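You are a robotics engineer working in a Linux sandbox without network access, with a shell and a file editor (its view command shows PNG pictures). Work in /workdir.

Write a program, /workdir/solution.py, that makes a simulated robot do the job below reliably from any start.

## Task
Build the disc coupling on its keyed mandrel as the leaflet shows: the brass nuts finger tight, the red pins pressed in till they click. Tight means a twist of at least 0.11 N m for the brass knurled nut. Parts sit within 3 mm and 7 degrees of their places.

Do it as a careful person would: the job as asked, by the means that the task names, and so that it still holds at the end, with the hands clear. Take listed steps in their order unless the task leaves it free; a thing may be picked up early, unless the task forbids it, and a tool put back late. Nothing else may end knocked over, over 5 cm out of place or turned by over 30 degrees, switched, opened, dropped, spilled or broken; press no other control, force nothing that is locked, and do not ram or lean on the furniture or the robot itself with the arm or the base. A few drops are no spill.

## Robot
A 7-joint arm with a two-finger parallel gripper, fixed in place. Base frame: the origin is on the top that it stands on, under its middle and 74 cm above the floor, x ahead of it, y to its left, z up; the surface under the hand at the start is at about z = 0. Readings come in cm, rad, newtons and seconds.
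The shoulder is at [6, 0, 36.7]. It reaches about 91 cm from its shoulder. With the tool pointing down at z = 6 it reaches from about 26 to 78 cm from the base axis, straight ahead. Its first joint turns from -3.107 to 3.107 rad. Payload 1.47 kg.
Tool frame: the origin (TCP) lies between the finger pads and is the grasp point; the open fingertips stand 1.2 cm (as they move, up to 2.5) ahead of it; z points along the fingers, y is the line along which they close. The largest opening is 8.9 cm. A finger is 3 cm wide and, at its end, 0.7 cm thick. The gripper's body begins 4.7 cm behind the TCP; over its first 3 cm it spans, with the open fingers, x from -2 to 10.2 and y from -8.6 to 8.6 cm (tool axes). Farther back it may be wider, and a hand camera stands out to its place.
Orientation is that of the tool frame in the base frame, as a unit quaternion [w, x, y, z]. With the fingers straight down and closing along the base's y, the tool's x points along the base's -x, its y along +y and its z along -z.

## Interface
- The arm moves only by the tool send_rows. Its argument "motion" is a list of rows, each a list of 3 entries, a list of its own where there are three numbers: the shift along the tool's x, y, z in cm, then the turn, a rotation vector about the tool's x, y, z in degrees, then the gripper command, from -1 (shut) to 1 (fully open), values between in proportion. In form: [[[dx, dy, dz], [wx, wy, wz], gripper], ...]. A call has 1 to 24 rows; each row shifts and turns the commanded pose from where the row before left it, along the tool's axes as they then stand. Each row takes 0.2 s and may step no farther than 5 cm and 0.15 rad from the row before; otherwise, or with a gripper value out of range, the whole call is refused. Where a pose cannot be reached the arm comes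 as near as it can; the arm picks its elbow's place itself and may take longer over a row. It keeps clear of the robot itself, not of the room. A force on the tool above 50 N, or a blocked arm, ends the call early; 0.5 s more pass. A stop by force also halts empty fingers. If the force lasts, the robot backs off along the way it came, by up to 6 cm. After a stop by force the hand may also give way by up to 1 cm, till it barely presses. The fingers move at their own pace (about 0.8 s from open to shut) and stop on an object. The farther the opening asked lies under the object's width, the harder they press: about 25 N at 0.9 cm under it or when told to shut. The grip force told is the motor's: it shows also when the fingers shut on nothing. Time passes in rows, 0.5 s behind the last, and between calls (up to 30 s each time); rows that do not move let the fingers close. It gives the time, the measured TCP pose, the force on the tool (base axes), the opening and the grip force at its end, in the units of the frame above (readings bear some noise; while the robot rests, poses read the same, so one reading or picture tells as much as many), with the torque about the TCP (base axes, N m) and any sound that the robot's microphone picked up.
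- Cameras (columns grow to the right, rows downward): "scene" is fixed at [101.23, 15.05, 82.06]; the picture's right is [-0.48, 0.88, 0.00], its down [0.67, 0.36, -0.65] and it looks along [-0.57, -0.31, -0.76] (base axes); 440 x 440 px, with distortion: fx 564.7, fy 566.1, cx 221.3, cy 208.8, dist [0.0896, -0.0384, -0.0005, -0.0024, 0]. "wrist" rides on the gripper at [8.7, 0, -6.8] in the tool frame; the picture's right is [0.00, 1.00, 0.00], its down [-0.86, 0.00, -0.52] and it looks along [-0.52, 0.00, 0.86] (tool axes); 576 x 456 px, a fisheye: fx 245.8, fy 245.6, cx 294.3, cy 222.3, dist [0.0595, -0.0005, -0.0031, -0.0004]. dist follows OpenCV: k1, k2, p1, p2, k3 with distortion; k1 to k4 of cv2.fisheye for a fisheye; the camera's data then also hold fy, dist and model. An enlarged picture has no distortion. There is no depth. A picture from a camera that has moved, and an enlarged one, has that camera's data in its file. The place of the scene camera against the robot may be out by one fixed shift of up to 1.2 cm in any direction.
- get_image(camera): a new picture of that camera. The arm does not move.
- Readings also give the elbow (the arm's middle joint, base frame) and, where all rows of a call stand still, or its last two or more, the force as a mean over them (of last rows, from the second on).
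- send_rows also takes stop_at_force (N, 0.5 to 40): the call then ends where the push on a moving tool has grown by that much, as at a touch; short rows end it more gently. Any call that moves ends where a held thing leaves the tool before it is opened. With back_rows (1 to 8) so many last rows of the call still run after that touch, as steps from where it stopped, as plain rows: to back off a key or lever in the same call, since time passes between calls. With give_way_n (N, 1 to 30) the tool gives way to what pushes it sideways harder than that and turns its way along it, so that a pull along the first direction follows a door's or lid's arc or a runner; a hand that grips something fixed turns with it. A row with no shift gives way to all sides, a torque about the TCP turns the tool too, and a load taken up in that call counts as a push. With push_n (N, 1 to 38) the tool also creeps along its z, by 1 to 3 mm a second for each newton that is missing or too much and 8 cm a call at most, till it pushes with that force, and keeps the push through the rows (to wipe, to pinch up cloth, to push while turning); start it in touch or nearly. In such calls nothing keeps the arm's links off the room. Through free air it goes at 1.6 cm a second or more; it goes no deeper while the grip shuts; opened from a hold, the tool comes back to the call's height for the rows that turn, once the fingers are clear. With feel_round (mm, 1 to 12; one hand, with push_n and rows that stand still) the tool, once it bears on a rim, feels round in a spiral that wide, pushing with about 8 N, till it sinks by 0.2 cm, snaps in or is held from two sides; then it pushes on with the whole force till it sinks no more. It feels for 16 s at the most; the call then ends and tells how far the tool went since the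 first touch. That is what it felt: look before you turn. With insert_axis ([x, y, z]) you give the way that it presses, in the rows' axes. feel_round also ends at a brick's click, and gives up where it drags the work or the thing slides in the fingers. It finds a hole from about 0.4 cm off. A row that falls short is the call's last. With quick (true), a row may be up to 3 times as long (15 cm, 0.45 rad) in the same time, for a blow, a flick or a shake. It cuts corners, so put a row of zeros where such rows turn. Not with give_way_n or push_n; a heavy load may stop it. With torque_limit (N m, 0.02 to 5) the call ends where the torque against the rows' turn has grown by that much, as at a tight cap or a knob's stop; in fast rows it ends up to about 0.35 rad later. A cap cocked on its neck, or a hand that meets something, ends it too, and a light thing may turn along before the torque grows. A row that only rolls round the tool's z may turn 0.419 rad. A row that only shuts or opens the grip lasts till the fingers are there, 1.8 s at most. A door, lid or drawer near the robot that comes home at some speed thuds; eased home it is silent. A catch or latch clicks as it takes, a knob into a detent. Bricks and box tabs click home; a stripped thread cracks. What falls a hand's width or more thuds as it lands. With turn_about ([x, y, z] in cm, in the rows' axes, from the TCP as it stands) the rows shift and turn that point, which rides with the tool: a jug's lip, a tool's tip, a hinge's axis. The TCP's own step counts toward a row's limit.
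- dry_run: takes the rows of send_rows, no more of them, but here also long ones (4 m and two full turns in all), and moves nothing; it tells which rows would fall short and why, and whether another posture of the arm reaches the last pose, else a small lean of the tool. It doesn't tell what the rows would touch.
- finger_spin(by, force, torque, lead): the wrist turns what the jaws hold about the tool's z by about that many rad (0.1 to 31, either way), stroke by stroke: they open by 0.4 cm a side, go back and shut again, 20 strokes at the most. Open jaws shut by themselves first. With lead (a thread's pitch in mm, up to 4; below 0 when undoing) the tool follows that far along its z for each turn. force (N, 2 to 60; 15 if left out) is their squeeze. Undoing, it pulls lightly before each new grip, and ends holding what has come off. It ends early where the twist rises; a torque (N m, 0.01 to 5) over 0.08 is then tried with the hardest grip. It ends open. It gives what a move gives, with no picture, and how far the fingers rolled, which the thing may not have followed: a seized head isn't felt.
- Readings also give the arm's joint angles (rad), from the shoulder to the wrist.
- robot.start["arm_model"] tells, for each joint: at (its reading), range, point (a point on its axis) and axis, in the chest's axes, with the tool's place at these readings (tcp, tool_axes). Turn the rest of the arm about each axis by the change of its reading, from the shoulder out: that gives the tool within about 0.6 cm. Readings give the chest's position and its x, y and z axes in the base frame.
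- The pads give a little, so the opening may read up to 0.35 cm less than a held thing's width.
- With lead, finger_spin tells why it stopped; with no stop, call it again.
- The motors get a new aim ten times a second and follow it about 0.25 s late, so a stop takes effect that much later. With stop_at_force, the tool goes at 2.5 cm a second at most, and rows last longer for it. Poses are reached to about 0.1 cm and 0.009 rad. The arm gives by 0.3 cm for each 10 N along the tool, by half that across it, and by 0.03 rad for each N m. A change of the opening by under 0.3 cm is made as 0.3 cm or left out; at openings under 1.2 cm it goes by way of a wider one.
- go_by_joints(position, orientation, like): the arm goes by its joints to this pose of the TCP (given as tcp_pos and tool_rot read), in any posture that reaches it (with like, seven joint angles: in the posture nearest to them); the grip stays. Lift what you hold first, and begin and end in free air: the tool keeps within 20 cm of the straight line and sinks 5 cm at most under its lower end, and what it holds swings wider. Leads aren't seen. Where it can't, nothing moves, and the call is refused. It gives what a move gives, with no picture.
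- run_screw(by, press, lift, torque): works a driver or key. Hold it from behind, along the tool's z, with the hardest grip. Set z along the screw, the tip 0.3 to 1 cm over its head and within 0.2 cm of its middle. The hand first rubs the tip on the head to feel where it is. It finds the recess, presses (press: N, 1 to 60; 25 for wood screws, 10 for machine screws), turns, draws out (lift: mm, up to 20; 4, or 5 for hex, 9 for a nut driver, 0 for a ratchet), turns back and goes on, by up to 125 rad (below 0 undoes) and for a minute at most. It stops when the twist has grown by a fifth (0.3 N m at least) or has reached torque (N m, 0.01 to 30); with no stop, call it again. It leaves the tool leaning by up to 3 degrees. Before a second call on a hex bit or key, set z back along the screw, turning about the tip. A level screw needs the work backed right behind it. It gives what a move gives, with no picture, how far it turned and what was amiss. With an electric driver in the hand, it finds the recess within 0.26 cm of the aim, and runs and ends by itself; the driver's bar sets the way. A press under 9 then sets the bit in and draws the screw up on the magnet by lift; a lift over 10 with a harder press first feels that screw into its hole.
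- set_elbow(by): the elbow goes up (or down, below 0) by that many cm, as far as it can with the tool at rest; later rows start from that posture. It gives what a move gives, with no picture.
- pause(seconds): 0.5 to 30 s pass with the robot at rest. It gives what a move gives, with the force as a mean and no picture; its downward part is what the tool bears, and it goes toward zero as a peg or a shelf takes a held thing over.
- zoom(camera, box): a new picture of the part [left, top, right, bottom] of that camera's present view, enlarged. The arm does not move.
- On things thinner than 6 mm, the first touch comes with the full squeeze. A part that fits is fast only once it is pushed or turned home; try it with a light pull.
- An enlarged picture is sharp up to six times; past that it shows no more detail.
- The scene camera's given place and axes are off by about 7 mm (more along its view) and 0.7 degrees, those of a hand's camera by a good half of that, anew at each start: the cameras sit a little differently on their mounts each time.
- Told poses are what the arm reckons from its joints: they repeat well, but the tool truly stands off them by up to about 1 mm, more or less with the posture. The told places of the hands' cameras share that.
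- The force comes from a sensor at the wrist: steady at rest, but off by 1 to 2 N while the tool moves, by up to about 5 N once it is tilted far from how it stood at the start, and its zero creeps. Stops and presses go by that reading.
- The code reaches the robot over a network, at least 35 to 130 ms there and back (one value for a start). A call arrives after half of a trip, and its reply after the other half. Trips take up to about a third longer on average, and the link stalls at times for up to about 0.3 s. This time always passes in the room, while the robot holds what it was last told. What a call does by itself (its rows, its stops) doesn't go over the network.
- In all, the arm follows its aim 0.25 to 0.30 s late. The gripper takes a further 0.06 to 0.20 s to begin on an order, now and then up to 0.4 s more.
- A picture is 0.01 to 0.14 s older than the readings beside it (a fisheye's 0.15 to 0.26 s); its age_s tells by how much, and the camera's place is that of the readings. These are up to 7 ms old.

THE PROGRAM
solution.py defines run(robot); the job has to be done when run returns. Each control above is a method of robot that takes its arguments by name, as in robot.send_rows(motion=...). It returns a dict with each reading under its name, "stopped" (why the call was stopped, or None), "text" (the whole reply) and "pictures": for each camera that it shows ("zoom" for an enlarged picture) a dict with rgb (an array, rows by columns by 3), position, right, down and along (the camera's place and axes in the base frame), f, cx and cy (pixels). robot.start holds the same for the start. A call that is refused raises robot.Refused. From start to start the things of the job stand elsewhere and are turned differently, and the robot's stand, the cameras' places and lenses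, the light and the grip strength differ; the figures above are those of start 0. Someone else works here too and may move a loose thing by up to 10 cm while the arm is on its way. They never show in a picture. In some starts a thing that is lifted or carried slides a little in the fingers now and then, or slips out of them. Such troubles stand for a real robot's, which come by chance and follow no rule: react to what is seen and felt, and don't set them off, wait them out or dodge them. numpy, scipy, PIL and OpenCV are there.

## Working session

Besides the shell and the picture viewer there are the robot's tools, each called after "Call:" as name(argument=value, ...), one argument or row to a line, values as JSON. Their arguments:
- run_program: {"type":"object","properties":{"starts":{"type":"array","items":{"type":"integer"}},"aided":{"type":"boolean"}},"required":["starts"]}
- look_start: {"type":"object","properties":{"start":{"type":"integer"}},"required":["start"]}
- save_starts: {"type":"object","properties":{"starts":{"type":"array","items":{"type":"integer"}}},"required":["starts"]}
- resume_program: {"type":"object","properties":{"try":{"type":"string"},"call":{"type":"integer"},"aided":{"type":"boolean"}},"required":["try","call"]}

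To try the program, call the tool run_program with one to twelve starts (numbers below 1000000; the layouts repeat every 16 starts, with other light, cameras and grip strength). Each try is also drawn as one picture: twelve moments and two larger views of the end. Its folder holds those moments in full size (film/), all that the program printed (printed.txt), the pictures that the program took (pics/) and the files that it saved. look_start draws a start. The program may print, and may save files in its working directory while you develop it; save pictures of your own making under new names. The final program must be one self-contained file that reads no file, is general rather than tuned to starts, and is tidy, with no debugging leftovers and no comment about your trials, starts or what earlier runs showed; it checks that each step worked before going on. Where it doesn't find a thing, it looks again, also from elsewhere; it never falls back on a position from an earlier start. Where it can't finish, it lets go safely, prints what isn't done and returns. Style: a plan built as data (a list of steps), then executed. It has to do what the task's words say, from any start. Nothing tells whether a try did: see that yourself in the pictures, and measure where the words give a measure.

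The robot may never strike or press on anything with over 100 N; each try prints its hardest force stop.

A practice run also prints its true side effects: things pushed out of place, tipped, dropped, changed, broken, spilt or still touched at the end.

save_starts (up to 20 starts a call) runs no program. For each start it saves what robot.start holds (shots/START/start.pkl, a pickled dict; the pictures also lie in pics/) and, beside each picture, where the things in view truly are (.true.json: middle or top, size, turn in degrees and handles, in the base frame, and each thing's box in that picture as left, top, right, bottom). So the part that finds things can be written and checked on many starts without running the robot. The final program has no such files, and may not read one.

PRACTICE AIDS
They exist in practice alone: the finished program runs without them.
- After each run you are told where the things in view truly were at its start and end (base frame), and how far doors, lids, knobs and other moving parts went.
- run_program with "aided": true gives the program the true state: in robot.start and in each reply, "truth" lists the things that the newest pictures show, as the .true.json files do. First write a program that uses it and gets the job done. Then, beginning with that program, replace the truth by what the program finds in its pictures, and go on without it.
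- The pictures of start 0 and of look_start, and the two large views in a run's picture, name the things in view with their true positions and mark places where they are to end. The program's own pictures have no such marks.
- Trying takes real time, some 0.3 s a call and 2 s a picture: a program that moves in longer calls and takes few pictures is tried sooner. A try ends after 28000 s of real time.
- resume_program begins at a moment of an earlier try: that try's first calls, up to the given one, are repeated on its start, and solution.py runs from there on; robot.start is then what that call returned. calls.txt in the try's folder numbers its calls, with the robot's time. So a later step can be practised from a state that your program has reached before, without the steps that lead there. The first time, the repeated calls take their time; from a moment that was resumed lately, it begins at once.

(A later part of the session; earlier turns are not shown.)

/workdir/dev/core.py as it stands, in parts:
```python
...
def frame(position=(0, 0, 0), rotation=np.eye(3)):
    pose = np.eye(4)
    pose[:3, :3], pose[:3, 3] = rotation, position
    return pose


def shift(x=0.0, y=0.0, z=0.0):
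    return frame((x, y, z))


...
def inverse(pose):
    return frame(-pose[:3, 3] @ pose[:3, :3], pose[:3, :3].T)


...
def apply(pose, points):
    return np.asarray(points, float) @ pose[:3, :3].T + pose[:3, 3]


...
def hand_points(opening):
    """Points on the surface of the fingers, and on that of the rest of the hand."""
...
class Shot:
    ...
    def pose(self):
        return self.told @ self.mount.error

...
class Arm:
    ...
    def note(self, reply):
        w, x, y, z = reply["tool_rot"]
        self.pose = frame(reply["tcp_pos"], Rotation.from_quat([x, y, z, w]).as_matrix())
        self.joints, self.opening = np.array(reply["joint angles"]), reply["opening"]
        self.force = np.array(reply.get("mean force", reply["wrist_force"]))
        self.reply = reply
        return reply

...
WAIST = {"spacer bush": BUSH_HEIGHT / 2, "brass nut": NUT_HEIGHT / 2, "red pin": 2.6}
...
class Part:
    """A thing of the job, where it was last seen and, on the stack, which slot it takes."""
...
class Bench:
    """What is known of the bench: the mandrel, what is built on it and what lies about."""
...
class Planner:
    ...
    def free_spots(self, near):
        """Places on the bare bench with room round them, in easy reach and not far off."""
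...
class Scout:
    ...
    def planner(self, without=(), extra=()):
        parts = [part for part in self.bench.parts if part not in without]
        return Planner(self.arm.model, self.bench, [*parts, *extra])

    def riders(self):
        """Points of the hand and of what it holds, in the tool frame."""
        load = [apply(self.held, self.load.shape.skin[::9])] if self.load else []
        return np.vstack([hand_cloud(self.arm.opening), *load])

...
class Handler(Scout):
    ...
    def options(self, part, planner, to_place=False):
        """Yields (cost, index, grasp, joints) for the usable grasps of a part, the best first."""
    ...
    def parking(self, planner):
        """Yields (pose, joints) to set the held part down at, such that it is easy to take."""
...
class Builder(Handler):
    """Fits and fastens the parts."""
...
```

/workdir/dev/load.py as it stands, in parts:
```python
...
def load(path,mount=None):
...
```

```bash
cd /workdir; cat src/h_builder.py src/i_plan.py dev/harness.py dev/t6.py
```

```text
# ---------------------------------------------------------------- handling parts

class Unreachable(Setback):
    """A grasp is beyond the arm; another may do."""


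class Handler(Scout):
    """Picks parts up and sets them down."""

    def __init__(self, robot):
        super().__init__(robot)
        self.failed, self.hold = [], None

    def distrust(self, hold):
        """A cost for the likeness of a grasp to those that have failed."""
        return sum(1.5 + 2.5 * (hold.pose[:3, 0] @ pose[:3, 0] > 0.85) for pose in self.failed
                   if gap(hold.pose, pose) < 1.5 and lean_between(hold.pose, pose) < 5 * DEG)

    def options(self, part, planner, to_place=False):
        """Yields (cost, index, grasp, joints) for the usable grasps of a part, the best first."""
        holds = grasps(part, yaw_of(self.bench.mandrel.pose))
        costs = [np.inf if to_place and not hold.fit_to_place else hold.cost + self.distrust(hold)
                 for hold in holds]
        openings = [(hold.width, hold.opening) for hold in holds]
        for index, cost, joints in planner.rank([hold.pose for hold in holds], openings, costs):
            yield cost, index, holds[index], joints

    def descend(self, target, force=4):
        """Goes down to the pose, pausing short of it; tells whether nothing stopped the hand."""
        return all(self.arm.glide(raised(target, height), step=0.5, stop_at_force=force)
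                   for height in (0.5, 0) if self.arm.pose[2, 3] > target[2, 3] + height + 0.1)

    def pick(self, part, index, joints):
        arm, north = self.arm, yaw_of(self.bench.mandrel.pose)
        hold = grasps(part, north)[index]
        self.failed.append(hold.pose)
        self.rise()
        arm.jaws(hold.opening)
        try:
            self.go_to_any([(hold.pose, joints)])
        except Refusal:
            raise Unreachable(f"the hand cannot get over the {part.kind} that way") from None
        self.pinpoint(part)
        hold = grasps(part, north)[index]
        if not arm.can_glide(hold.pose):
            trace("unreachable", hold.pose[:3, 3], arm.joints)
            raise Unreachable(f"the hand cannot get down to the {part.kind} that way")
        if not self.descend(hold.pose) and arm.pose[2, 3] > hold.pose[2, 3] + 0.2:
            raise Missing(f"the hand met something over the {part.kind}")
        trace("at grasp", untwist(inverse(hold.pose) @ arm.pose), arm.force)
        arm.jaws(0)
        trace("shut", arm.opening, hold.width, arm.force)
        self.bench.loose.remove(part)
        if not -0.4 < arm.opening - hold.width < 0.2:
            arm.jaws(hold.opening)
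            raise Missing(f"the fingers did not close on the {part.kind}")
        self.failed.pop()
        self.load, self.hold, self.held = part, hold, inverse(arm.pose) @ part.pose
        self.held[1, 3], part.slot = (inverse(hold.pose) @ part.pose)[1, 3], None
        arm.glide(raised(arm.pose, 1.2), step=0.3)
        trace("lifted", arm.force, arm.opening)
        self.rise()
        self.check_grip()

    def let_go(self):
        self.load = None
        self.arm.jaws(self.hold.width + 0.6)

    def parking(self, planner):
        """Yields (pose, joints) to set the held part down at, such that it is easy to take."""
        part, width = self.load, self.hold.width
        tool = frame(rotation=self.hold.pose[:3, :3])
        middle = apply(tool @ self.held, (0, 0, WAIST.get(part.kind, 0)))
        tool = shift(*-middle[:2], 0.1 - apply(tool, self.riders())[:, 2].min()) @ tool
        moves = [shift(*spot) @ turn(z=angle) for spot in planner.free_spots(self.arm.pose[:3, 3])
                 for angle in np.arange(0, 360, 30) * DEG]
        costs = np.arange(len(moves)) / 60
        if not part.upright:
            again = pinch((0, 0, 0.7), 0.15, 1.4, part.heading, 55 * DEG, -1.1).pose
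            usable = planner.rank([move @ again for move in moves], [(1.4, 2.3)] * len(moves), costs)
            costs = np.full(len(moves), np.inf)
            for index, cost, _ in islice(usable, 30):
                costs[index] = cost
        for index, _, joints in planner.rank([move @ tool for move in moves],
                                             [(width, width + 0.6)] * len(moves), costs):
            yield moves[index] @ tool, joints

    def set_down(self):
        """Stands or lays the held part on a free spot of the bench."""
        part, pose = self.load, self.go_to_any(self.parking(self.planner()))
        self.descend(raised(pose, -0.15), force=3)
        trace("set down", part.kind, (self.arm.pose - pose)[:3, 3], self.arm.force, self.arm.reply["stopped"], self.arm.pose[:3, 3])
        self.check_grip()
        upright, part.pose = part.upright, self.arm.pose @ self.held
        part.pose = levelled(part.pose) if upright else lying(part.kind, part.middle, part.heading)
        self.let_go()
        self.bench.loose.append(part)
        self.rise()

    def relocate(self, part):
        """Moves a part to where it is easier to take; tells whether it has any grasp."""
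        for _, index, _, joints in islice(self.options(part, self.planner([part])), 1):
            trace("relocate", part.kind, part.middle)
            self.pick(part, index, joints)
            self.set_down()
            return True
        return False

    def make_room(self):
        """Moves away the small parts that could hardly be reached once the stack stands."""
        if self.lacking():
            self.look_again()
        plate = self.bench.mandrel.pose
        stack = [Part(kind, nominal_seat(kind, slot, plate))
                 for kind, joint in JOINTS.items() for slot in range(len(joint.angles))]
        for part in sorted(self.bench.loose, key=lambda part: -gap(part.pose, plate)):
            if part.kind in WAIST and gap(part.pose, plate) < 13:
                movable = [other for other in self.bench.loose if other.kind in JOINTS]
                if next(self.options(part, self.planner(movable, stack)), [np.inf])[0] > 4:
                    self.relocate(part)

    def deliveries(self, kind, slot, held, width, planner):
        """Yields (cost, turn, joints) for the ways to bring a held part to its seat."""
        place, turns = raised(self.bench.seat(kind, slot), JOINTS[kind].release), like_turns(kind)
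        for index, cost, joints in planner.rank(
                [place @ like @ inverse(held) for like in turns],
                [(width, width + 0.6)] * len(turns), [0] * len(turns)):
            yield cost, turns[index], joints

    def holds_to_fit(self, part, slot):
        """Yields (cost, part, index, joints) for good grasps that also serve to fit the part."""
        planner, best = self.planner([part]), 6.0
        for cost, index, hold, joints in islice(self.options(part, planner, True), 12):
            if cost > best - 0.3:
                return
            held = inverse(hold.pose) @ part.pose
            cost += next(self.deliveries(part.kind, slot, held, hold.width, planner), [np.inf])[0]
            if cost < best:
                best = cost
                yield cost, part, index, joints

    def fetch(self, kind):
        """Picks up a part, moving things first if need be; returns the slot that it can go to."""
        for _ in range(8):
            parts = [part for part in self.bench.loose if part.kind == kind]
            parts = [part for part in parts if part.slot is not None] or parts
            if not parts:
                raise Missing(f"no {kind} is to be seen")
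            with suppress(Unreachable):
                for slot in self.bench.free_slots(kind, self.arm.model.shoulder):
                    holds = [hold for part in parts for hold in self.holds_to_fit(part, slot)]
                    if holds:
                        trace("fetch", kind, slot, min(hold[0] for hold in holds))
                        self.pick(*min(holds, key=lambda hold: hold[0])[1:])
                        return slot
                in_the_way = [other for other in self.bench.loose
                              if other.kind in JOINTS and 0 < gap(other.pose, parts[0].pose) < 9]
                if not any(self.relocate(part) for part in parts + in_the_way):
                    break
        raise Missing(f"no {kind} can be taken hold of")


# ---------------------------------------------------------------- building

TWIST_AIMED_AT, LEAST_TWIST, THREAD_PITCH_MM = 0.16, 0.12, 1.0
PRESS_FORCES = (20, 30, 40)
FEELERS = [(0, 0), (0, 0), *(polar(radius, k * np.pi / 3 + radius * 5)
                            for radius in (0.15, 0.3) for k in range(6))]


class Builder(Handler):
    """Fits and fastens the parts."""

    def aim(self, kind, slot):
        """Brings the held part over its seat; returns the pose that it is to take there."""
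        guides, entry = self.bench.guides(kind), JOINTS[kind].entry
        place = self.bench.seat(kind, slot)
        ways = self.deliveries(kind, slot, self.held, self.hold.width, self.planner())
        pose = self.go_to_any((place @ like @ inverse(self.held), joints) for _, like, joints in ways)
        like = inverse(place) @ pose @ self.held
        self.check_load()
        shots = [self.sight(guides)]
        goal = self.bench.seat(kind, slot, self.fit_stack(guides, shots)) @ like
        if not self.arm.glide(raised(goal, entry + 1) @ inverse(self.held), 0.5, stop_at_force=4):
            self.check_grip()
            raise Setback(f"the {kind} met something on its way down")
        self.check_load()
        shots.append(self.sight(guides))
        return self.bench.seat(kind, slot, self.fit_stack(guides, shots)) @ like

    def insert(self, kind, slot):
        """Lowers the held part along its guide, feeling round if it catches on the top."""
        arm, joint = self.arm, JOINTS[kind]
        goal, bottom = self.aim(kind, slot), joint.release - 0.15
        for offset in FEELERS:
            seated = shift(*offset) @ goal @ inverse(self.held)
            for height in (0.6, 0.25):
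                arm.glide(raised(seated, joint.entry + height), step=0.3)
            trace("poised", (arm.pose - seated)[:3, 3], arm.force)
            arm.glide(raised(seated, max(joint.entry - 1.1, bottom)), 0.12, stop_at_force=9)
            trace("entered", (arm.pose - seated)[:3, 3], arm.force, arm.reply["stopped"])
            if not arm.reply["stopped"] and joint.entry - 1.1 > bottom:
                arm.glide(raised(seated, bottom), 0.25, stop_at_force=9)
                trace("lowered", (arm.pose - seated)[:3, 3], arm.force, arm.reply["stopped"])
            if kind not in WAIST:
                self.check_load()
            height = (arm.pose @ self.held - goal)[2, 3]
            if height < joint.release + 0.25:
                return
            arm.glide(raised(arm.pose, joint.entry + 1 - height), step=0.4)
            self.check_load()
        raise Setback(f"the {kind} does not go on")

    def spin(self, angle):
        """Turns the nut between the fingers; returns the twist at which it stopped, or zero."""
        text = self.arm.command("finger_spin", by=angle, force=15, torque=TWIST_AIMED_AT,
                                lead=THREAD_PITCH_MM)["text"]
        self.arm.aimed, self.arm.grip = self.arm.pose, 2 * self.arm.opening / MAX_OPENING - 1
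        trace("spin", self.arm.pose[:3, 3], self.arm.force, self.arm.reply["time_s"], text[text.find("fingers rolled"):][:300])
        slipped = re.search(r"strokes slip, at about (\d+\.\d+)", text)
        return float(slipped[1]) if slipped else TWIST_AIMED_AT * ("rose to the torque" in text)

    def put_on(self, kind):
        """Takes a part to a slot and leaves it there; a nut is started on its thread."""
        slot = self.fetch(kind)
        part = self.load
        with suppress(Missing):
            self.insert(kind, slot)
            if kind == "brass nut" and self.arm.pose[2, 2] < -0.998:
                self.spin(2 * np.pi)
        self.let_go()
        part.slot, part.pose = slot, raised(self.bench.seat(kind, slot), JOINTS[kind].release)
        self.bench.built.append(part)
        if not self.is_seated(part, JOINTS[kind].release + 0.35):
            self.bench.loose.append(self.bench.built.pop())
            raise Setback(f"the {kind} has not gone all the way on")
        if kind not in ("brass nut", "red pin"):
            part.pose = self.bench.seat(kind, slot)
        return part

    def place(self, kind, number):
        """Sees to it that so many parts of a kind are on the stack; returns the last one.

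        A part that can only get to another slot than the one that is due is stood there and
        taken anew.
        """
        if sum(part.kind == kind for part in self.bench.built) < number:
            due = self.bench.free_slots(kind, self.arm.model.shoulder)[0]
            if self.put_on(kind).slot != due:
                self.bench.loose.append(self.bench.built.pop())
                self.put_on(kind)
        return self.bench.built[-1]

    def hover(self, part, height, openings):
        """Brings the upright hand over a built part.

        Returns the tool pose that has the fingertips `height` above the part's foot.
        """
        self.rise()
        self.arm.jaws(openings[0])
        place = self.bench.seat(part.kind, part.slot)
        holds = [shift(z=height + tip_depth(openings[-1])) @ hand_down(heading)
                 for heading in np.arange(0, 360, 30) * DEG]
        ways = self.planner([part]).rank([place @ hold for hold in holds], [openings] * len(holds),
                                         [0] * len(holds))
        hold = inverse(place) @ self.go_to_any((place @ holds[k], joints) for k, _, joints in ways)
        seen = self.sighting(part)
        if seen is None:
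            self.is_seated(part, np.inf)
            raise Setback(f"the {part.kind} is hard to make out")
        return seen @ hold

    def tighten(self, number):
        """Runs a nut down its stud till the twist shows that it is tight."""
        arm, nut = self.arm, self.place("brass nut", number)
        pose = self.hover(nut, 0.55, (2.6, 2 * RADIUS[nut.kind]))
        lowest = pose[2, 3] - self.bench.height_of(nut) + 0.05
        if not self.descend(pose):
            raise Setback("the fingers met something over the nut")
        for _ in range(5):
            twist_reached = self.spin(31)
            if twist_reached:
                break
            arm.glide(raised(arm.pose, max(lowest - arm.pose[2, 3], -0.4)), 0.2, stop_at_force=5)
        self.arm.jaws(2.6)
        if not self.is_seated(nut, 0.3) or twist_reached < LEAST_TWIST:
            raise Setback("the nut is not tight")
        nut.pose = self.bench.seat(nut.kind, nut.slot)

    def press(self, number):
        """Presses a pin in with the shut fingers, harder each time, till it clicks."""
        arm, pin = self.arm, self.place("red pin", number)
        top, proud = self.hover(pin, PIN_LENGTH, (0,)), self.bench.height_of(pin)
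        if not self.descend(raised(top, 0.4)):
            raise Setback("the fingers met something over the pin")
        for force in PRESS_FORCES:
            arm.glide(raised(top, -proud - 1.5), 0.12, stop_at_force=force)
            clicked = bool(arm.reply.get("heard"))
            trace("press", force, (arm.pose - top)[:3, 3], proud, arm.force, arm.reply.get("heard"), arm.reply["stopped"])
            arm.glide(raised(top, 0.3), 0.4)
            if clicked:
                break
        if not self.is_seated(pin, 0.35 if clicked else 0.2):
            raise Setback("the pin has not clicked home")
        pin.pose = self.bench.seat(pin.kind, pin.slot)

    def recover(self, setback):
        """Frees the hand and, if a part has gone astray, finds out anew what lies where."""
        try:
            if self.load:
                self.check_grip()
                self.set_down()
        except Missing as loss:
            setback = loss
        if isinstance(setback, Missing):
            self.look_again()


# ---------------------------------------------------------------- the plan

Step = namedtuple("Step", "name action arguments")
TRIES = 5
PLAN = [
    Step("survey the bench", Builder.survey, ()),
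    Step("make room round the mandrel", Builder.make_room, ()),
    Step("fit the studded hub", Builder.place, ("studded hub", 1)),
    *(Step(f"fit spacer bush {n}", Builder.place, ("spacer bush", n)) for n in (1, 2, 3)),
    Step("fit the flex ring", Builder.place, ("flex ring", 1)),
    *(step for n in (1, 2, 3) for step in (
        Step(f"start brass nut {n}", Builder.place, ("brass nut", n)),
        Step(f"tighten brass nut {n}", Builder.tighten, (n,)))),
    Step("fit the drilled hub", Builder.place, ("drilled hub", 1)),
    *(step for n in (1, 2, 3) for step in (
        Step(f"insert red pin {n}", Builder.place, ("red pin", n)),
        Step(f"press red pin {n}", Builder.press, (n,))))]


def attempt(builder, step):
    """Carries a step out, recovering from setbacks; tells whether it worked."""
    setback = None
    for _ in range(TRIES):
        try:
            if setback:
                builder.recover(setback)
            step.action(builder, *step.arguments)
            return True
        except Setback as new:
            print(f"{step.name}: {new}")
            trace("SETBACK", new)
            setback = new
    return False


def run(robot):
    builder = Builder(robot)
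    for index, step in enumerate(PLAN):
        trace("STEP", step.name, builder=builder)
        if not attempt(builder, step):
            print("Not done:", ", ".join(step.name for step in PLAN[index:]))
            break
    with suppress(Setback):
        if builder.load:
            builder.set_down()
        builder.rise(extra=6)


# ---- development harness (not part of the final program)
import pickle as _pickle, time as _time, traceback as _traceback, os as _os
_STATE = {"robot": None, "n": 0}


def trace(*items, shot=None, body=None, builder=None):
    calls = len(_STATE["robot"].log) - 1
    def show(v):
        if isinstance(v, np.ndarray):
            return "[" + " ".join(f"{x:.3f}" if len(v) == 6 and k > 2 else f"{x:.2f}" for k, x in enumerate(v)) + "]"
        return f"{v:.2f}" if isinstance(v, float) else str(v).replace("\n", " | ")
    _STATE["lines"].append(f"{calls} " + " ".join(map(show, items)))
    open("trace.txt", "a").write(_STATE["lines"][-1] + "\n")
    if shot is not None:
        im = (shot.rgb * 255).astype(np.uint8).copy()
        for p in shot.project(apply(body.pose, shot.visible_edges(body)[:, :3])):
            cv2.circle(im, (int(p[0] * 16), int(p[1] * 16)), 16, (255, 0, 255), -1, cv2.LINE_AA, 4)
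        cv2.imwrite(f"fit_{calls:04d}_{items[0]}.jpg", im[..., ::-1])
    if builder is not None:
        b = builder.bench
        _pickle.dump(dict(mount=builder.arm.mount.error, plate=b.mandrel.pose, corner=b.grid.corner, tint=b.tint, relief=b.relief.astype(np.float16), open=b.open,
                          built=[(p.kind, p.pose, p.slot) for p in b.built], loose=[(p.kind, p.pose, p.slot) for p in b.loose], grip=builder.arm.grip, step=items[1]),
                     open(f"state_{calls:04d}.pkl", "wb"))


class _Logged:
    def __init__(self, robot):
        self._robot, self.start, self.Refused, self.log = robot, robot.start, robot.Refused, []
        self.log.append(("start", {}, robot.start))

    def __getattr__(self, name):
        def call(**arguments):
            try:
                reply = getattr(self._robot, name)(**arguments)
            except self._robot.Refused as refusal:
                self.log.append((name, arguments, {"refused": str(refusal)}))
                trace("REFUSED", name, refusal)
                raise
            self.log.append((name, arguments, reply))
            if reply.get("heard"):
                trace("HEARD", reply["heard"])
            if reply.get("stopped") and "as much as was asked" not in reply["stopped"]:
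                trace("STOPPED", name, reply["stopped"], reply["tcp_pos"], reply["opening"])
            return reply
        return call


def _harness(main):
    def run(robot):
        logged = _Logged(robot)
        _STATE.update(robot=logged, lines=[])
        began = _time.process_time()
        try:
            main(logged)
        except Exception:
            print(_traceback.format_exc()[-1500:])
        print("cpu", round(_time.process_time() - began, 1), "calls", len(logged.log))
        _pickle.dump(logged.log, open("log.pkl", "wb"))
    return run


def _resumed(robot, folder, call):
    """A builder in the state saved at `call` of an earlier try, with the arm where it is now."""
    now = robot.start
    robot.start = _pickle.load(open(f"/workdir/runs/{folder}/log.pkl", "rb"))[0][2]
    state = _pickle.load(open(f"/workdir/runs/{folder}/state_{call:04d}.pkl", "rb"))
    builder = Builder(robot)
    builder.arm.note(robot.pause(seconds=0.5))
    builder.arm.aimed, builder.arm.grip, builder.arm.mount.error = builder.arm.pose, state["grip"], state["mount"]
    b = builder.bench = Bench(state["plate"])
    b.grid.corner, b.tint, b.relief, b.open = state["corner"], state["tint"], state["relief"].astype(np.float32), state["open"]
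    b.built, b.loose = [Part(*p) for p in state["built"]], [Part(*p) for p in state["loose"]]
    return builder, [s.name for s in PLAN].index(state["step"])


_run, run = run, _harness(run)


def main(robot):
    builder = Builder(robot)
    attempt(builder, PLAN[0])
    trace("STEP", PLAN[1].name, builder=builder)
    attempt(builder, PLAN[1])
    todo = []
    for part in builder.bench.loose:
        if part.kind in WAIST:
            cost = next(builder.options(part, builder.planner([part]), True), [np.inf])[0]
            todo.append((cost + 3 * (part.kind != "red pin"), part))
    for cost, part in sorted(todo, key=lambda t: -t[0])[:3]:
        print("relocating", part.kind, part.middle.round(1), cost)
        for _ in range(3):
            try:
                builder.relocate(part)
                builder.arm.settle()
                builder.pinpoint(part)
                print("now at", part.middle.round(1), part.heading)
                break
            except Setback as s:
                print("setback", s)
                if builder.load:
                    builder.set_down()
                if part not in builder.bench.loose:
                    break


run = _harness(main)
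```

```bash
cd /workdir; cat dev/mock.py dev/load.py dev/lg.py dev/k8.py
```

```text
from load import *
import time,sys,types,traceback
from k8 import bench_of
class Refused(Exception): pass
class Fake:
    Refused=Refused
    def __init__(s,start):
        s.start=start; s.K=Kinematics(start); s.j=np.array(start['joint angles']); s.pose=pose_of(start); s.op=8.87; s.n=0; s.spun=0; s.b=None
    def reply(s,**k):
        x,y,z,w=Rotation.from_matrix(s.pose[:3,:3]).as_quat(); s.n+=1
        return {'tool_rot':[w,x,y,z],'tcp_pos':s.pose[:3,3].copy(),'joint angles':s.j,'opening':s.op,'wrist_force':[0,0,0],'stopped':None,'text':'','time_s':0,**k}
    def send_rows(s,motion,stop_at_force=None):
        assert 1<=len(motion)<=24
        for d,w,g in motion:
            assert np.linalg.norm(d)<=5 and np.linalg.norm(w)*DEG<=.15 and -1<=g<=1
            p=s.pose@twist(np.array([*d,*(np.array(w)*DEG)]))
            if stop_at_force and stop_at_force>=20: return s.reply(heard='snap',stopped='force')
            j=s.K.follow(p,s.j)
            if j is None:
                s.K.high+=.06; j=s.K.follow(p,s.j); s.K.high-=.06
            if j is None: s.notes.append(f'SHORT {p[:3,3].round(1)} {p[:3,2].round(2)} {s.j.round(2)} {s.K.descend(p[None],s.j[None])[0].round(2)}'); return s.reply(stopped='fell short')
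            s.pose,s.j=p,j
            want=(g+1)/2*8.9
            if want<s.op and not s.b.load:
                f=sys._getframe(); w=0
                while f:
                    if f.f_code.co_name=='pick' and want==0: w=f.f_locals['hold'].width
                    f=f.f_back
                s.op=max(want,w)
            elif want>s.op or not s.b.load: s.op=want
        return s.reply()
    def dry_run(s,motion):
        p,j=s.pose,s.j
        for d,w,g in motion:
            for k in range(5):
                p=p@twist(np.array([*d,*(np.array(w)*DEG)])/5); j=s.K.follow(p,j)
                if j is None: s.notes.append('DRY'); return {'would fall short':[1]}
        return {}
    def pause(s,seconds): return s.reply()
    def go_by_joints(s,position,orientation,like):
        s.j=np.array(like); s.pose=s.K.forward(s.j[None])[0][0]; return s.reply()
    def finger_spin(s,by,**k):
        s.op=2.45; s.spun+=by>10
        return s.reply(text='rose to the torque' if by>10 and s.spun%3==0 else '')
def one(seed):
    bench,K=bench_of(seed); log=pickle.load(open(survey_dir(seed)+'/log.pkl','rb'))
    r=Fake(log[0][2]); r.notes=notes=[]
    def trace(*a,**k):
        if a[0] in('relocate','SETBACK'): notes.append(f'{a[0]} {a[1]}')
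        if a[0]=='fetch': notes.append(f'{a[1][:3]}{a[2]}:{a[3]:.1f}')
    core.trace=trace
    core.Arm.close_up=lambda *a,**k: types.SimpleNamespace(blockers=[])
    core.locate=core.refine=lambda body,*a,**k: Fit(body.pose,.9)
    core.locate_lying=lambda kind,place,heading,*a: Fit([p for p in r.b.bench.loose if np.allclose(p.middle,place)][0].pose,.9)
    def survey(b): b.bench=bench; r.b=b
    core.PLAN[0]=Step('s',survey,())
    core.Scout.look_again=lambda b: notes.append('LOOK')
    old=core.Scout.__dict__.get('_is',core.Scout.is_seated); core.Scout._is=old
    def is_seated(b,part,allow):
        if allow<.36 and JOINTS[part.kind].release: part.pose=b.bench.seat(part.kind,part.slot)
        return old(b,part,allow)
    core.Scout.is_seated=is_seated
    t=time.time()
    try: core.run(r)
    except Exception: notes.append(traceback.format_exc())
    return f'{seed} {time.time()-t:.0f}s calls {r.n} '+' '.join(notes)
if __name__=='__main__':
  from multiprocessing import Pool
  cv2.setNumThreads(1)
  for l in Pool(2,maxtasksperchild=1).imap(one,list(map(int,sys.argv[1:])) or range(16)): print(l,flush=True)
import glob, pickle, subprocess, os
import numpy as np
src=''.join(open(f).read() for f in sorted(glob.glob('/workdir/src/[a-z]_*.py')))
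open('/workdir/dev/core.py','w').write(src)
from core import *
import core
def pose_of(r):
    w,x,y,z=r['tool_rot']; return frame(r['tcp_pos'],Rotation.from_quat([x,y,z,w]).as_matrix())
def load(path,mount=None):
    log=pickle.load(open(path+'/log.pkl','rb'))
    mount=mount or Mount(); shots=[]; truth={}
    for i,(name,args,r) in enumerate(log):
        if 'tcp_pos' in r: pose,op=pose_of(r),r['opening']
        if name in('get_image','zoom'):
            pic=list(r['pictures'].values())[0]
            s=Shot(pic,mount,Body(hand_shape(op),pose)); s.kind=name; s.index=i; s.truth=r.get('truth'); shots.append(s)
        t=r.get('truth') or []
        if isinstance(t,dict): t=t.get('things',[])
        for th in t: truth[(th['name'],tuple(np.round(th['centre'],0)))]=th
    return log,shots,list(truth.values()),mount
def survey_dir(s): return glob.glob(f'/workdir/runs/00[789]_start{s}')[0]
def save(name,ims,n=4,sc=1.0):
    ims=[np.clip(i*255,0,255).astype(np.uint8) if i.dtype!=np.uint8 else i for i in ims]
    ims=[np.dstack([i]*3) if i.ndim==2 else i for i in ims]
    if sc!=1: ims=[cv2.resize(i,None,fx=sc,fy=sc,interpolation=cv2.INTER_AREA if sc<1 else cv2.INTER_NEAREST) for i in ims]
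    w=max(i.shape[1] for i in ims);h=max(i.shape[0] for i in ims)
    W=np.zeros((h*((len(ims)+n-1)//n),w*n,3),np.uint8)
    for k,i in enumerate(ims): W[(k//n)*h:(k//n)*h+i.shape[0],(k%n)*w:(k%n)*w+i.shape[1]]=i
    cv2.imwrite('/workdir/pics/'+name,W[...,::-1])
def overlay(shot,bodies,others=(),im=None):
    im=(shot.rgb*255).astype(np.uint8).copy() if im is None else im
    for k,b in enumerate(bodies):
        e=shot.visible_edges(b,others)
        for p in shot.project(apply(b.pose,e[:,:3])):
            cv2.circle(im,(int(p[0]*16),int(p[1]*16)),14,[(255,0,255),(0,255,255),(255,128,0)][k%3],-1,cv2.LINE_AA,4)
    return im
import pickle,sys,re,glob
d=glob.glob(f'/workdir/runs/{sys.argv[1]}*')[0]
log=pickle.load(open(d+'/log.pkl','rb'))
SKIP=('tool_rot','joint angles','elbow','chest','joints allow','wrist_force','time_s','tcp_pos','wrist_torque','opening','grasp_force','mean force')
def idx(a):
    if '-' in a: x,y=map(int,a.split('-')); return range(x,y+1)
    if a.isdigit(): return [int(a)]
    return [i for i,l in enumerate(log) if l[0]==a]
for a in sys.argv[2:]:
  for i in idx(a):
    n,args,r=log[i]
    ar={k:(len(v) if k=='motion' else v) for k,v in args.items() if k not in('position','orientation','like','camera','box')}
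    extra=[l for l in r.get('text','').split('\n') if not l.startswith(SKIP) and n not in('zoom','get_image')]
    print(i,n,ar,r.get('time_s'),r.get('tcp_pos'),r.get('mean force',r.get('wrist_force')),r.get('wrist_torque'),r.get('opening'),' | '.join(extra)[:330],r.get('refused',''))
from load import *
import time,sys
cal=pickle.load(open('cal.pkl','rb'))
def bench_of(s):
    log,shots,truth,m=load(survey_dir(s)); m.error=cal[s][1]
    f=f'bench{s}.pkl'; b=Bench(cal[s][0])
    if os.path.exists(f):
        b.tint,b.relief,b.open,L=pickle.load(open(f,'rb')); b.loose=[Part(*l) for l in L]
    else:
        b.take_stock([z for z in shots[1:13] if z.kind!='zoom'],[z for z in shots[1:13] if z.kind=='zoom'])
        pickle.dump((b.tint,b.relief,b.open,[(p.kind,p.pose) for p in b.loose]),open(f,'wb'))
    return b,Kinematics(log[0][2])
def check(s):
    b,K=bench_of(s); plate=b.mandrel.pose; out=[]; t=time.time(); done=[]
    for kind,n in (('studded hub',1),('spacer bush',3),('flex ring',1),('brass nut',3),('drilled hub',1),('red pin',3)):
        for slot,part in enumerate([p for p in b.loose if p.kind==kind][:n]):
            res=[]
            for parts in ([p for p in b.parts if p is not part and p not in done],[p for p in [b.mandrel]+b.loose if p is not part]):
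                P=Planner(K,b,parts); G=grasps(part,yaw_of(plate))
                R=list(P.rank([g.pose for g in G],[(g.width,g.opening) for g in G],[g.cost for g in G]))
                ok=None
                for i,c,j in R:
                    if not G[i].fit_to_place: continue
                    T=[raised(nominal_seat(kind,slot,plate),JOINTS[kind].release)@r@inverse(part.pose)@G[i].pose for r in like_turns(kind)]
                    e=next(P.rank(T,[(G[i].width,G[i].opening)]*len(T),[0]*len(T)),None)
                    if e: ok=(c,e[1]); break
                res.append(ok)
                if ok: break
            d=np.hypot(part.middle[0]-6,part.middle[1])
            if res[0]: out.append(f'{res[0][0]:.1f}/{res[0][1]:.1f}')
            else: out.append(f'[{kind} r{d:.0f} m{gap(frame(part.middle),plate):.0f} early:{res[1] and np.round(res[1],1)} move:{R and round(R[0][1],1)}]')
            done.append(part); b.built.append(Part(kind,nominal_seat(kind,slot,plate)))
    return f'{s} {time.time()-t:.0f}s '+' '.join(out)
if __name__=='__main__':
  from multiprocessing import Pool
  cv2.setNumThreads(1)
  for l in Pool(2).imap(check,list(map(int,sys.argv[1:])) or range(16)): print(l)
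```

```bash
cd /workdir; cat runs/014_start14/trace.txt | cut -c1-220; cat runs/014_start14/printed.txt; echo; cat runs/014_start11/trace.txt | cut -c1-260; cat runs/014_start11/printed.txt; ls runs/014_start14 | head -40
```

```text
45 STEP make room round the mandrel
45 relocate red pin [33.46 -29.59 0.70]
51 pinpoint red pin 0.84 [0.06 0.22 0.00]
54 at grasp [-0.01 -0.04 0.01 -0.000 -0.001 0.004] [-0.20 0.10 -0.20]
55 shut 1.35 1.40 [-0.15 0.27 -0.23]
56 lifted [0.00 0.30 -0.70] 1.35
65 set down red pin [0.01 0.03 -0.05] [0.40 0.50 1.00] stopped in row 2: the force on the tool changed by as much as was asked; the commanded pose now lies on the row's line, as far along as the tool got [56.25 -24.96 3.
68 relocate red pin [47.79 -30.23 0.70]
76 pinpoint red pin 0.77 [-0.20 0.28 0.00]
79 at grasp [-0.02 -0.01 -0.05 -0.001 0.003 -0.002] [0.20 -0.60 -0.30]
80 shut 1.41 1.40 [0.18 -0.43 -0.33]
81 lifted [0.30 -0.20 -0.60] 1.41
85 REFUSED go_by_joints it found no way there; nothing moved
91 set down red pin [0.03 -0.01 -0.04] [0.00 0.90 0.20] stopped in row 2: the force on the tool changed by as much as was asked; the commanded pose now lies on the row's line, as far along as the tool got [54.18 -16.02 3
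94 relocate red pin [45.23 -23.47 0.86]
100 pinpoint red pin 0.94 [0.06 0.31 -0.01]
103 at grasp [-0.04 0.01 0.06 -0.000 0.004 -0.003] [-0.20 -0.20 -0.60]
104 shut 3.24 3.20 [-0.22 -0.01 -0.57]
105 lifted [0.00 -0.10 -0.80] 3.24
107 SETBACK the arm cannot get there
108 SETBACK the arm cannot get there
109 SETBACK the arm cannot get there
110 SETBACK the arm cannot get there
111 SETBACK the arm cannot get there
111 relocate spacer bush [17.78 -29.93 0.50]
117 pinpoint spacer bush 0.74 [0.10 0.06 0.00]
make room round the mandrel: the arm cannot get there
make room round the mandrel: the arm cannot get there
make room round the mandrel: the arm cannot get there
make room round the mandrel: the arm cannot get there
make room round the mandrel: the arm cannot get there
relocating spacer bush [ 17.8 -29.9   0.5] 3.179414216756053
setback the hand met something over the spacer bush
Traceback (most recent call last):
  File "solution.py", line 2103, in main
    builder.relocate(part)
    ~~~~~~~~~~~~~~~~^^^^^^
  File "solution.py", line 1748, in relocate
    self.pick(part, index, joints)
    ~~~~~~~~~^^^^^^^^^^^^^^^^^^^^^
  File "solution.py", line 1693, in pick
    raise Missing(f"the hand met something over the {part.kind}")
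<run_path>.Missing: the hand met something over the spacer bush

During handling of the above exception, another exception occurred:

Traceback (most recent call last):
  File "solution.py", line 2064, in run
    main(logged)
    ~~~~^^^^^^^^
  File "solution.py", line 2111, in main
    builder.set_down()
    ~~~~~~~~~~~~~~~~^^
  File "solution.py", line 1734, in set_down
    part, pose = self.load, self.go_to_any(self.parking(self.planner()))
                            ~~~~~~~~~~~~~~^^^^^^^^^^^^^^^^^^^^^^^^^^^^^^
  File "solution.py", line 1463, in go_to_any
    raise Refusal("the arm cannot get there")
<run_path>.Refusal: the arm cannot get there

cpu 38.7 calls 121

10 REFUSED go_by_joints it found no way there; nothing moved
13 REFUSED go_by_joints it found no way there; nothing moved
15 REFUSED go_by_joints it found no way there; nothing moved
17 REFUSED go_by_joints it found no way there; nothing moved
56 STEP make room round the mandrel
56 relocate red pin [17.14 2.71 0.70]
62 pinpoint red pin 0.70 [0.13 0.07 0.00]
65 at grasp [-0.03 0.00 -0.02 -0.002 -0.002 0.001] [0.00 0.20 -0.40]
66 shut 1.40 1.40 [0.20 0.27 -0.19]
67 lifted [0.20 0.20 -0.80] 1.40
71 REFUSED go_by_joints it found no way there; nothing moved
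77 set down red pin [0.03 -0.01 -0.05] [-0.10 0.30 0.00] stopped in row 1: the force on the tool changed by as much as was asked; the commanded pose now lies on the row's line, as far along as the tool got [43.47 -4.10 3.03]
82 pinpoint red pin 0.77 [0.11 -0.04 0.00]
82 relocate spacer bush [12.69 -15.68 0.50]
83 relocate spacer bush [12.69 -15.68 0.50]
87 REFUSED go_by_joints it found no way there; nothing moved
88 REFUSED go_by_joints it found no way there; nothing moved
91 REFUSED go_by_joints it found no way there; nothing moved
94 REFUSED go_by_joints it found no way there; nothing moved
94 relocate spacer bush [12.69 -15.68 0.50]
104 pinpoint spacer bush 0.69 [-0.10 0.00 -0.00]
107 at grasp [-0.07 0.04 -0.05 0.001 -0.001 -0.000] [0.20 0.50 -0.40]
108 shut 1.40 1.40 [0.06 0.22 0.40]
109 lifted [0.00 0.00 -0.50] 1.40
relocating red pin [17.1  2.7  0.7] inf
now at [44.1 -4.3  0.7] 2.8748782777088513
relocating spacer bush [ 12.7 -15.7   0.5] 8.746599766861912
setback the hand cannot get over the spacer bush that way
setback the hand cannot get over the spacer bush that way
setback the arm cannot get there
Traceback (most recent call last):
  File "solution.py", line 2103, in main
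    builder.relocate(part)
    ~~~~~~~~~~~~~~~~^^^^^^
  File "solution.py", line 1749, in relocate
    self.set_down()
    ~~~~~~~~~~~~~^^
  File "solution.py", line 1734, in set_down
    part, pose = self.load, self.go_to_any(self.parking(self.planner()))
                            ~~~~~~~~~~~~~~^^^^^^^^^^^^^^^^^^^^^^^^^^^^^^
  File "solution.py", line 1463, in go_to_any
    raise Refusal("the arm cannot get there")
<run_path>.Refusal: the arm cannot get there

During handling of the above exception, another exception occurred:

Traceback (most recent call last):
  File "solution.py", line 2064, in run
    main(logged)
    ~~~~^^^^^^^^
  File "solution.py", line 2111, in main
    builder.set_down()
    ~~~~~~~~~~~~~~~~^^
  File "solution.py", line 1734, in set_down
    part, pose = self.load, self.go_to_any(self.parking(self.planner()))
                            ~~~~~~~~~~~~~~^^^^^^^^^^^^^^^^^^^^^^^^^^^^^^
  File "solution.py", line 1463, in go_to_any
    raise Refusal("the arm cannot get there")
<run_path>.Refusal: the arm cannot get there

cpu 43.4 calls 112
calls.txt
film
film.png
fit_0051_pinpoint.jpg
fit_0076_pinpoint.jpg
fit_0100_pinpoint.jpg
fit_0117_pinpoint.jpg
log.pkl
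pics
printed.txt
solution.py
state_0045.pkl
trace.txt
```

View /workdir/start0/pics/000_scene.png

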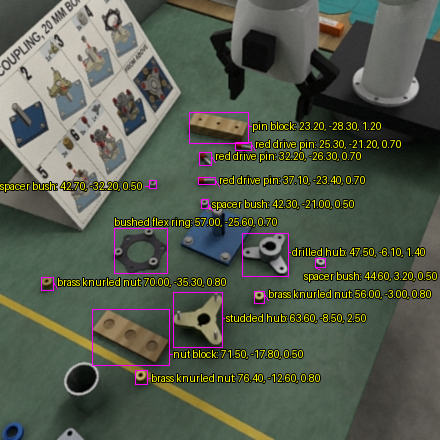

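```bash
cd /workdir/dev; cat > k21.py <<'EOF'
from load import *
import types
core.trace=lambda *a,**k:None
def state(folder,call):
    log=pickle.load(open(f'/workdir/runs/{folder}/log.pkl','rb'))
    st=pickle.load(open(f'/workdir/runs/{folder}/state_{call:04d}.pkl','rb'))
    r=types.SimpleNamespace(start=log[0][2])
    B=Builder(r); B.arm.mount.error=st['mount']
    b=B.bench=Bench(st['plate']); b.grid.corner,b.tint,b.relief,b.open=st['corner'],st['tint'],st['relief'].astype(np.float32),st['open']
    b.built,b.loose=[Part(*p) for p in st['built']],[Part(*p) for p in st['loose']]
    return B,log
if __name__=='__main__':
    B,log=state('014_start14',45)
    part=min(B.bench.loose,key=lambda p:np.linalg.norm(p.middle-[45.23,-23.47,.86]))
    B.bench.loose=[p for p in B.bench.loose if p is part or p.kind!='red pin']
    for c,i,h,j in islice(B.options(part,B.planner([part])),4): print(round(c,2),h.width,h.opening,h.pose[:3,:].round(2).tolist())
    c,i,h,j=next(B.options(part,B.planner([part])))
    B.arm.note(log[106][2]); B.load,B.hold,B.held=part,h,inverse(h.pose)@part.pose; B.bench.loose.remove(part)
    P=B.planner()
    print(P.free_spots(B.arm.pose[:3,3]))
    tool = frame(rotation=h.pose[:3, :3])
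    middle = apply(tool @ B.held, (0, 0, WAIST.get(part.kind, 0)))
    tool = shift(*-middle[:2], 0.1 - apply(tool, B.riders())[:, 2].min()) @ tool
    print(tool, B.arm.opening)
    for w in (3.2,3.8):
        print(w,apply(tool,hand_points(w)[0])[:,2].min(), apply(tool@B.held,part.shape.skin)[:,2].min())
    print(len(list(B.parking(P))))
EOF
python k21.py; python lg.py 014_start11 82-111 | cut -c1-200
```

```text
7.13 3.2 4.1000000000000005 [[-0.3, 0.95, -0.06, 44.77], [0.72, 0.19, -0.67, -23.05], [-0.62, -0.24, -0.74, 3.49]]
7.21 3.2 4.1000000000000005 [[-0.3, 0.95, -0.06, 44.8], [0.72, 0.19, -0.67, -23.24], [-0.62, -0.24, -0.74, 3.49]]
7.37 3.2 4.1000000000000005 [[0.3, -0.95, -0.06, 44.77], [-0.72, -0.19, -0.67, -23.05], [0.62, 0.24, -0.74, 3.49]]
7.4 3.2 4.1000000000000005 [[0.23, -0.95, -0.2, 44.63], [-0.96, -0.19, -0.22, -22.58], [0.17, 0.24, -0.96, 3.32]]
[array([ 55.09712975, -20.5047219 ]), array([ 42.69712975, -10.9047219 ]), array([ 56.29712975, -26.5047219 ]), array([ 48.69712975, -11.3047219 ]), array([ 53.89712975, -14.5047219 ]), array([45.89712975, -5.7047219 ]), array([ 59.89712975, -16.5047219 ]), array([54.29712975, -8.5047219 ])]
[[-0.29650337  0.95336618 -0.05637983 -0.45981162]
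 [ 0.72273426  0.1854018  -0.66579378  0.42103212]
 [-0.62429235 -0.23815773 -0.74400266  3.48131695]
 [ 0.          0.          0.          1.        ]] 3.24
3.2 0.15735926514934295 0.04635609230068405
3.8 0.11716005760093173 0.04635609230068405
21
82 zoom {} None None None None None  
83 send_rows {'motion': 1} 123.1 [43.48, -4.07, 9.4] [-0.01, -0.03, -0.41] [0.04, 0.02, 0.0] 2.25  
84 send_rows {'motion': 1} 126.2 [43.48, -4.07, 9.41] [-0.03, 0.01, -0.43] [0.02, -0.02, 0.0] 2.25  
85 go_by_joints {} 127.8 [36.58, -15.23, 10.94] [0.1, -0.2, -0.4] [0.03, 0.02, 0.01] 2.25  
86 go_by_joints {} 129.3 [24.59, -19.58, 13.13] [0.2, 0.1, -0.3] [-0.03, 0.03, -0.01] 2.25  
87 go_by_joints {} None None None None None  it found no way there; nothing moved
88 go_by_joints {} None None None None None  it found no way there; nothing moved
89 go_by_joints {} 130.6 [24.55, -19.68, 18.17] [-0.2, 0.0, -0.2] [-0.01, -0.05, 0.0] 2.25  
90 go_by_joints {} 132.2 [12.65, -15.84, 19.48] [-0.1, -0.3, -0.2] [0.03, -0.01, -0.02] 2.25  
91 go_by_joints {} None None None None None  it found no way there; nothing moved
92 go_by_joints {} 133.6 [12.69, -15.88, 31.54] [0.2, -0.3, -0.4] [0.03, 0.02, -0.01] 2.25  
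93 go_by_joints {} 134.9 [13.18, -17.96, 22.89] [0.0, 0.0, 0.0] [-0.02, 0.01, -0.01] 2.25  
94 go_by_joints {} None None None None None  it found no way there; nothing moved
95 send_rows {'motion': 1} 136.3 [13.18, -17.96, 22.9] [-0.1, 0.03, -0.08] [0.03, 0.0, -0.02] 2.25  
96 go_by_joints {} 138.0 [13.09, -17.89, 34.86] [-0.4, 0.0, -0.6] [0.0, -0.07, -0.03] 2.25  
97 go_by_joints {} 139.7 [16.39, -14.49, 33.62] [0.4, 0.2, -0.8] [0.07, 0.01, -0.04] 2.25  
98 go_by_joints {} 141.2 [14.03, -12.25, 27.49] [0.2, -0.1, -0.1] [0.07, 0.03, -0.04] 2.25  
99 go_by_joints {} 142.8 [8.3, -13.46, 26.66] [0.2, 0.1, -0.2] [0.05, 0.03, -0.05] 2.25  
100 go_by_joints {} 144.4 [12.75, -15.81, 36.41] [-0.1, 0.0, -0.4] [-0.01, -0.01, -0.03] 2.25  
101 go_by_joints {} 145.7 [11.75, -19.03, 25.38] [0.0, 0.0, -0.2] [-0.01, -0.01, -0.03] 2.25  
102 go_by_joints {} 147.1 [12.7, -15.75, 14.42] [0.0, 0.1, 0.0] [-0.03, -0.01, -0.02] 2.25  
103 pause {'seconds': 0.5} 148.1 [12.7, -15.78, 14.43] [0.03, 0.04, -0.23] [-0.02, 0.02, -0.02] 2.25  
104 zoom {} None None None None None  
105 dry_run {'motion': 3} None None None None None every row is in reach 
106 send_rows {'motion': 22, 'stop_at_force': 4} 153.3 [12.75, -15.84, 3.58] [0.1, 0.6, -0.1] [-0.1, 0.02, -0.02] 2.25  
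107 send_rows {'motion': 1, 'stop_at_force': 4} 154.2 [12.63, -15.89, 3.12] [0.2, 0.5, -0.4] [-0.07, 0.02, -0.02] 2.25  
108 send_rows {'motion': 1} 155.4 [12.65, -15.88, 3.13] [0.06, 0.22, 0.4] [-0.06, 0.01, -0.02] 1.4  
109 send_rows {'motion': 5} 157.1 [12.68, -15.86, 4.32] [0.0, 0.0, -0.5] [-0.01, -0.01, -0.03] 1.4  
110 send_rows {'motion': 12} 160.1 [12.72, -15.89, 15.3] [0.2, 0.1, -0.5] [-0.01, 0.02, -0.02] 1.4  
111 pause {'seconds': 0.5} 161.2 [12.71, -15.87, 15.28] [0.1, 0.06, -0.41] [-0.01, 0.03, -0.01] 1.4  
```

```bash
cd /workdir/dev; cat > k22.py <<'EOF'
from load import *
np.set_printoptions(precision=2,suppress=True,linewidth=200)
ok=[];bad=[]
for d in sorted(glob.glob('/workdir/runs/01*')):
    if not os.path.exists(d+'/log.pkl'): continue
    log=pickle.load(open(d+'/log.pkl','rb')); j=None
    for i,(n,a,r) in enumerate(log):
        if n=='go_by_joints':
            if 'refused' in r: print(d[-11:],i,'from',np.array(j),np.array(p),'to',np.array(a['like']),np.array(a['position']),r['refused'][:20])
            else: ok.append((j,a['like'],r['joint angles']))
        if 'joint angles' in r: j,p=r['joint angles'],r['tcp_pos']
print(np.array(log[0][2]['arm_model']['range']))
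ok=np.array(ok); print(len(ok), ok[:,1].min(0),ok[:,1].max(0)); print(abs(ok[:,1]-ok[:,2]).max(0), np.sort(ok[:,1,3])[-30:])
EOF
python k22.py
```

```text
/014_start0 10 from [-1.08 -0.45  0.04  2.59  0.26  0.8  -0.87] [ 27.62 -31.1   31.28] to [-1.5  -0.66  0.01  2.69  0.49  1.13 -1.72] [ 17.24 -27.59  32.  ] it found no way ther
/014_start0 11 from [-1.08 -0.45  0.04  2.59  0.26  0.8  -0.87] [ 27.62 -31.1   31.28] to [-1.52 -0.7   0.01  2.57  0.46  1.28 -1.66] [ 17.24 -27.59  37.  ] it found no way ther
/014_start0 13 from [-1.18 -0.36 -0.01  2.42  0.    0.8  -1.72] [ 22.06 -39.48  35.14] to [-1.5  -0.66  0.01  2.69  0.49  1.13 -1.72] [ 17.24 -27.59  32.  ] it found no way ther
/014_start0 15 from [-1.17 -0.4  -0.02  2.31 -0.01  0.95 -1.71] [ 22.04 -39.42  40.04] to [-1.5  -0.66  0.01  2.69  0.49  1.13 -1.72] [ 17.24 -27.59  32.  ] it found no way ther
014_start11 10 from [-0.85 -0.73 -0.    2.84  0.    0.59 -0.01] [ 29.14 -26.35  31.97] to [-1.18 -0.78  0.    2.81  0.23  0.91 -0.88] [ 20.48 -26.3   30.67] it found no way ther
014_start11 13 from [-1.11 -0.36 -0.03  2.42 -0.02  0.8  -1.74] [ 23.65 -38.8   35.14] to [-1.51 -0.82  0.    2.77  0.47  1.23 -1.75] [ 16.72 -23.56  32.  ] it found no way ther
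014_start11 15 from [-1.1  -0.39 -0.04  2.3  -0.02  0.95 -1.73] [ 23.71 -38.81  40.27] to [-1.51 -0.82  0.    2.77  0.47  1.23 -1.75] [ 16.72 -23.56  32.  ] it found no way ther
014_start11 17 from [-1.09 -0.4  -0.04  2.16 -0.03  1.1  -1.73] [ 23.68 -38.8   45.22] to [-1.53 -0.84  0.    2.65  0.45  1.37 -1.7 ] [ 16.72 -23.56  37.  ] it found no way ther
014_start11 71 from [ 0.78 -0.22 -0.93  2.88 -0.21  0.44 -1.64] [34.37 -0.44 13.01] to [ 0.39  0.17 -0.44  2.89  0.02 -0.29 -0.77] [42.93 -3.79 11.53] it found no way ther
014_start11 87 from [-1.17 -0.27  0.51  3.04  0.56  0.25 -0.07] [ 24.59 -19.58  13.13] to [-1.74 -0.69  0.72  3.1   0.66  0.9  -0.11] [ 12.69 -15.88  14.49] it found no way ther
014_start11 88 from [-1.17 -0.27  0.51  3.04  0.56  0.25 -0.07] [ 24.59 -19.58  13.13] to [-1.29 -0.83  0.5   2.91  0.5   0.93 -0.07] [ 24.59 -19.61  25.15] it found no way ther
014_start11 91 from [-1.84 -0.99  0.72  3.03  0.64  1.24 -0.17] [ 12.65 -15.84  19.48] to [-1.74 -0.69  0.72  3.1   0.66  0.9  -0.11] [ 12.69 -15.88  14.49] it found no way ther
014_start11 94 from [-1.85 -0.92  0.59  2.92  0.53  1.28 -0.16] [ 13.18 -17.96  22.89] to [-1.74 -0.69  0.72  3.1   0.66  0.9  -0.11] [ 12.69 -15.88  14.49] it found no way ther
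014_start14 85 from [-0.39  0.45 -0.07  2.2  -0.73  0.32  1.41] [ 52.86 -23.96  11.79] to [-0.49  0.19 -0.05  2.56 -0.75 -0.36  0.43] [ 54.15 -16.01  21.51] it found no way ther
[[-3.05  3.05]
 [-2.02  2.06]
 [-3.05  3.05]
 [-0.05  3.16]
 [-3.05  3.05]
 [-1.66  3.11]
 [-3.05  3.05]]
212 [-2.18 -1.26 -2.38  1.11 -1.63 -1.03 -2.99] [1.35 1.48 0.7  3.1  2.33 2.21 2.94]
[0.3  0.05 0.3  0.01 0.05 0.05 0.07] [2.84 2.84 2.84 2.84 2.85 2.86 2.88 2.88 2.89 2.9  2.9  2.9  2.91 2.92 2.92 2.93 2.95 2.95 2.95 2.96 2.97 2.99 3.   3.01 3.01 3.01 3.01 3.03 3.03 3.1 ]
```

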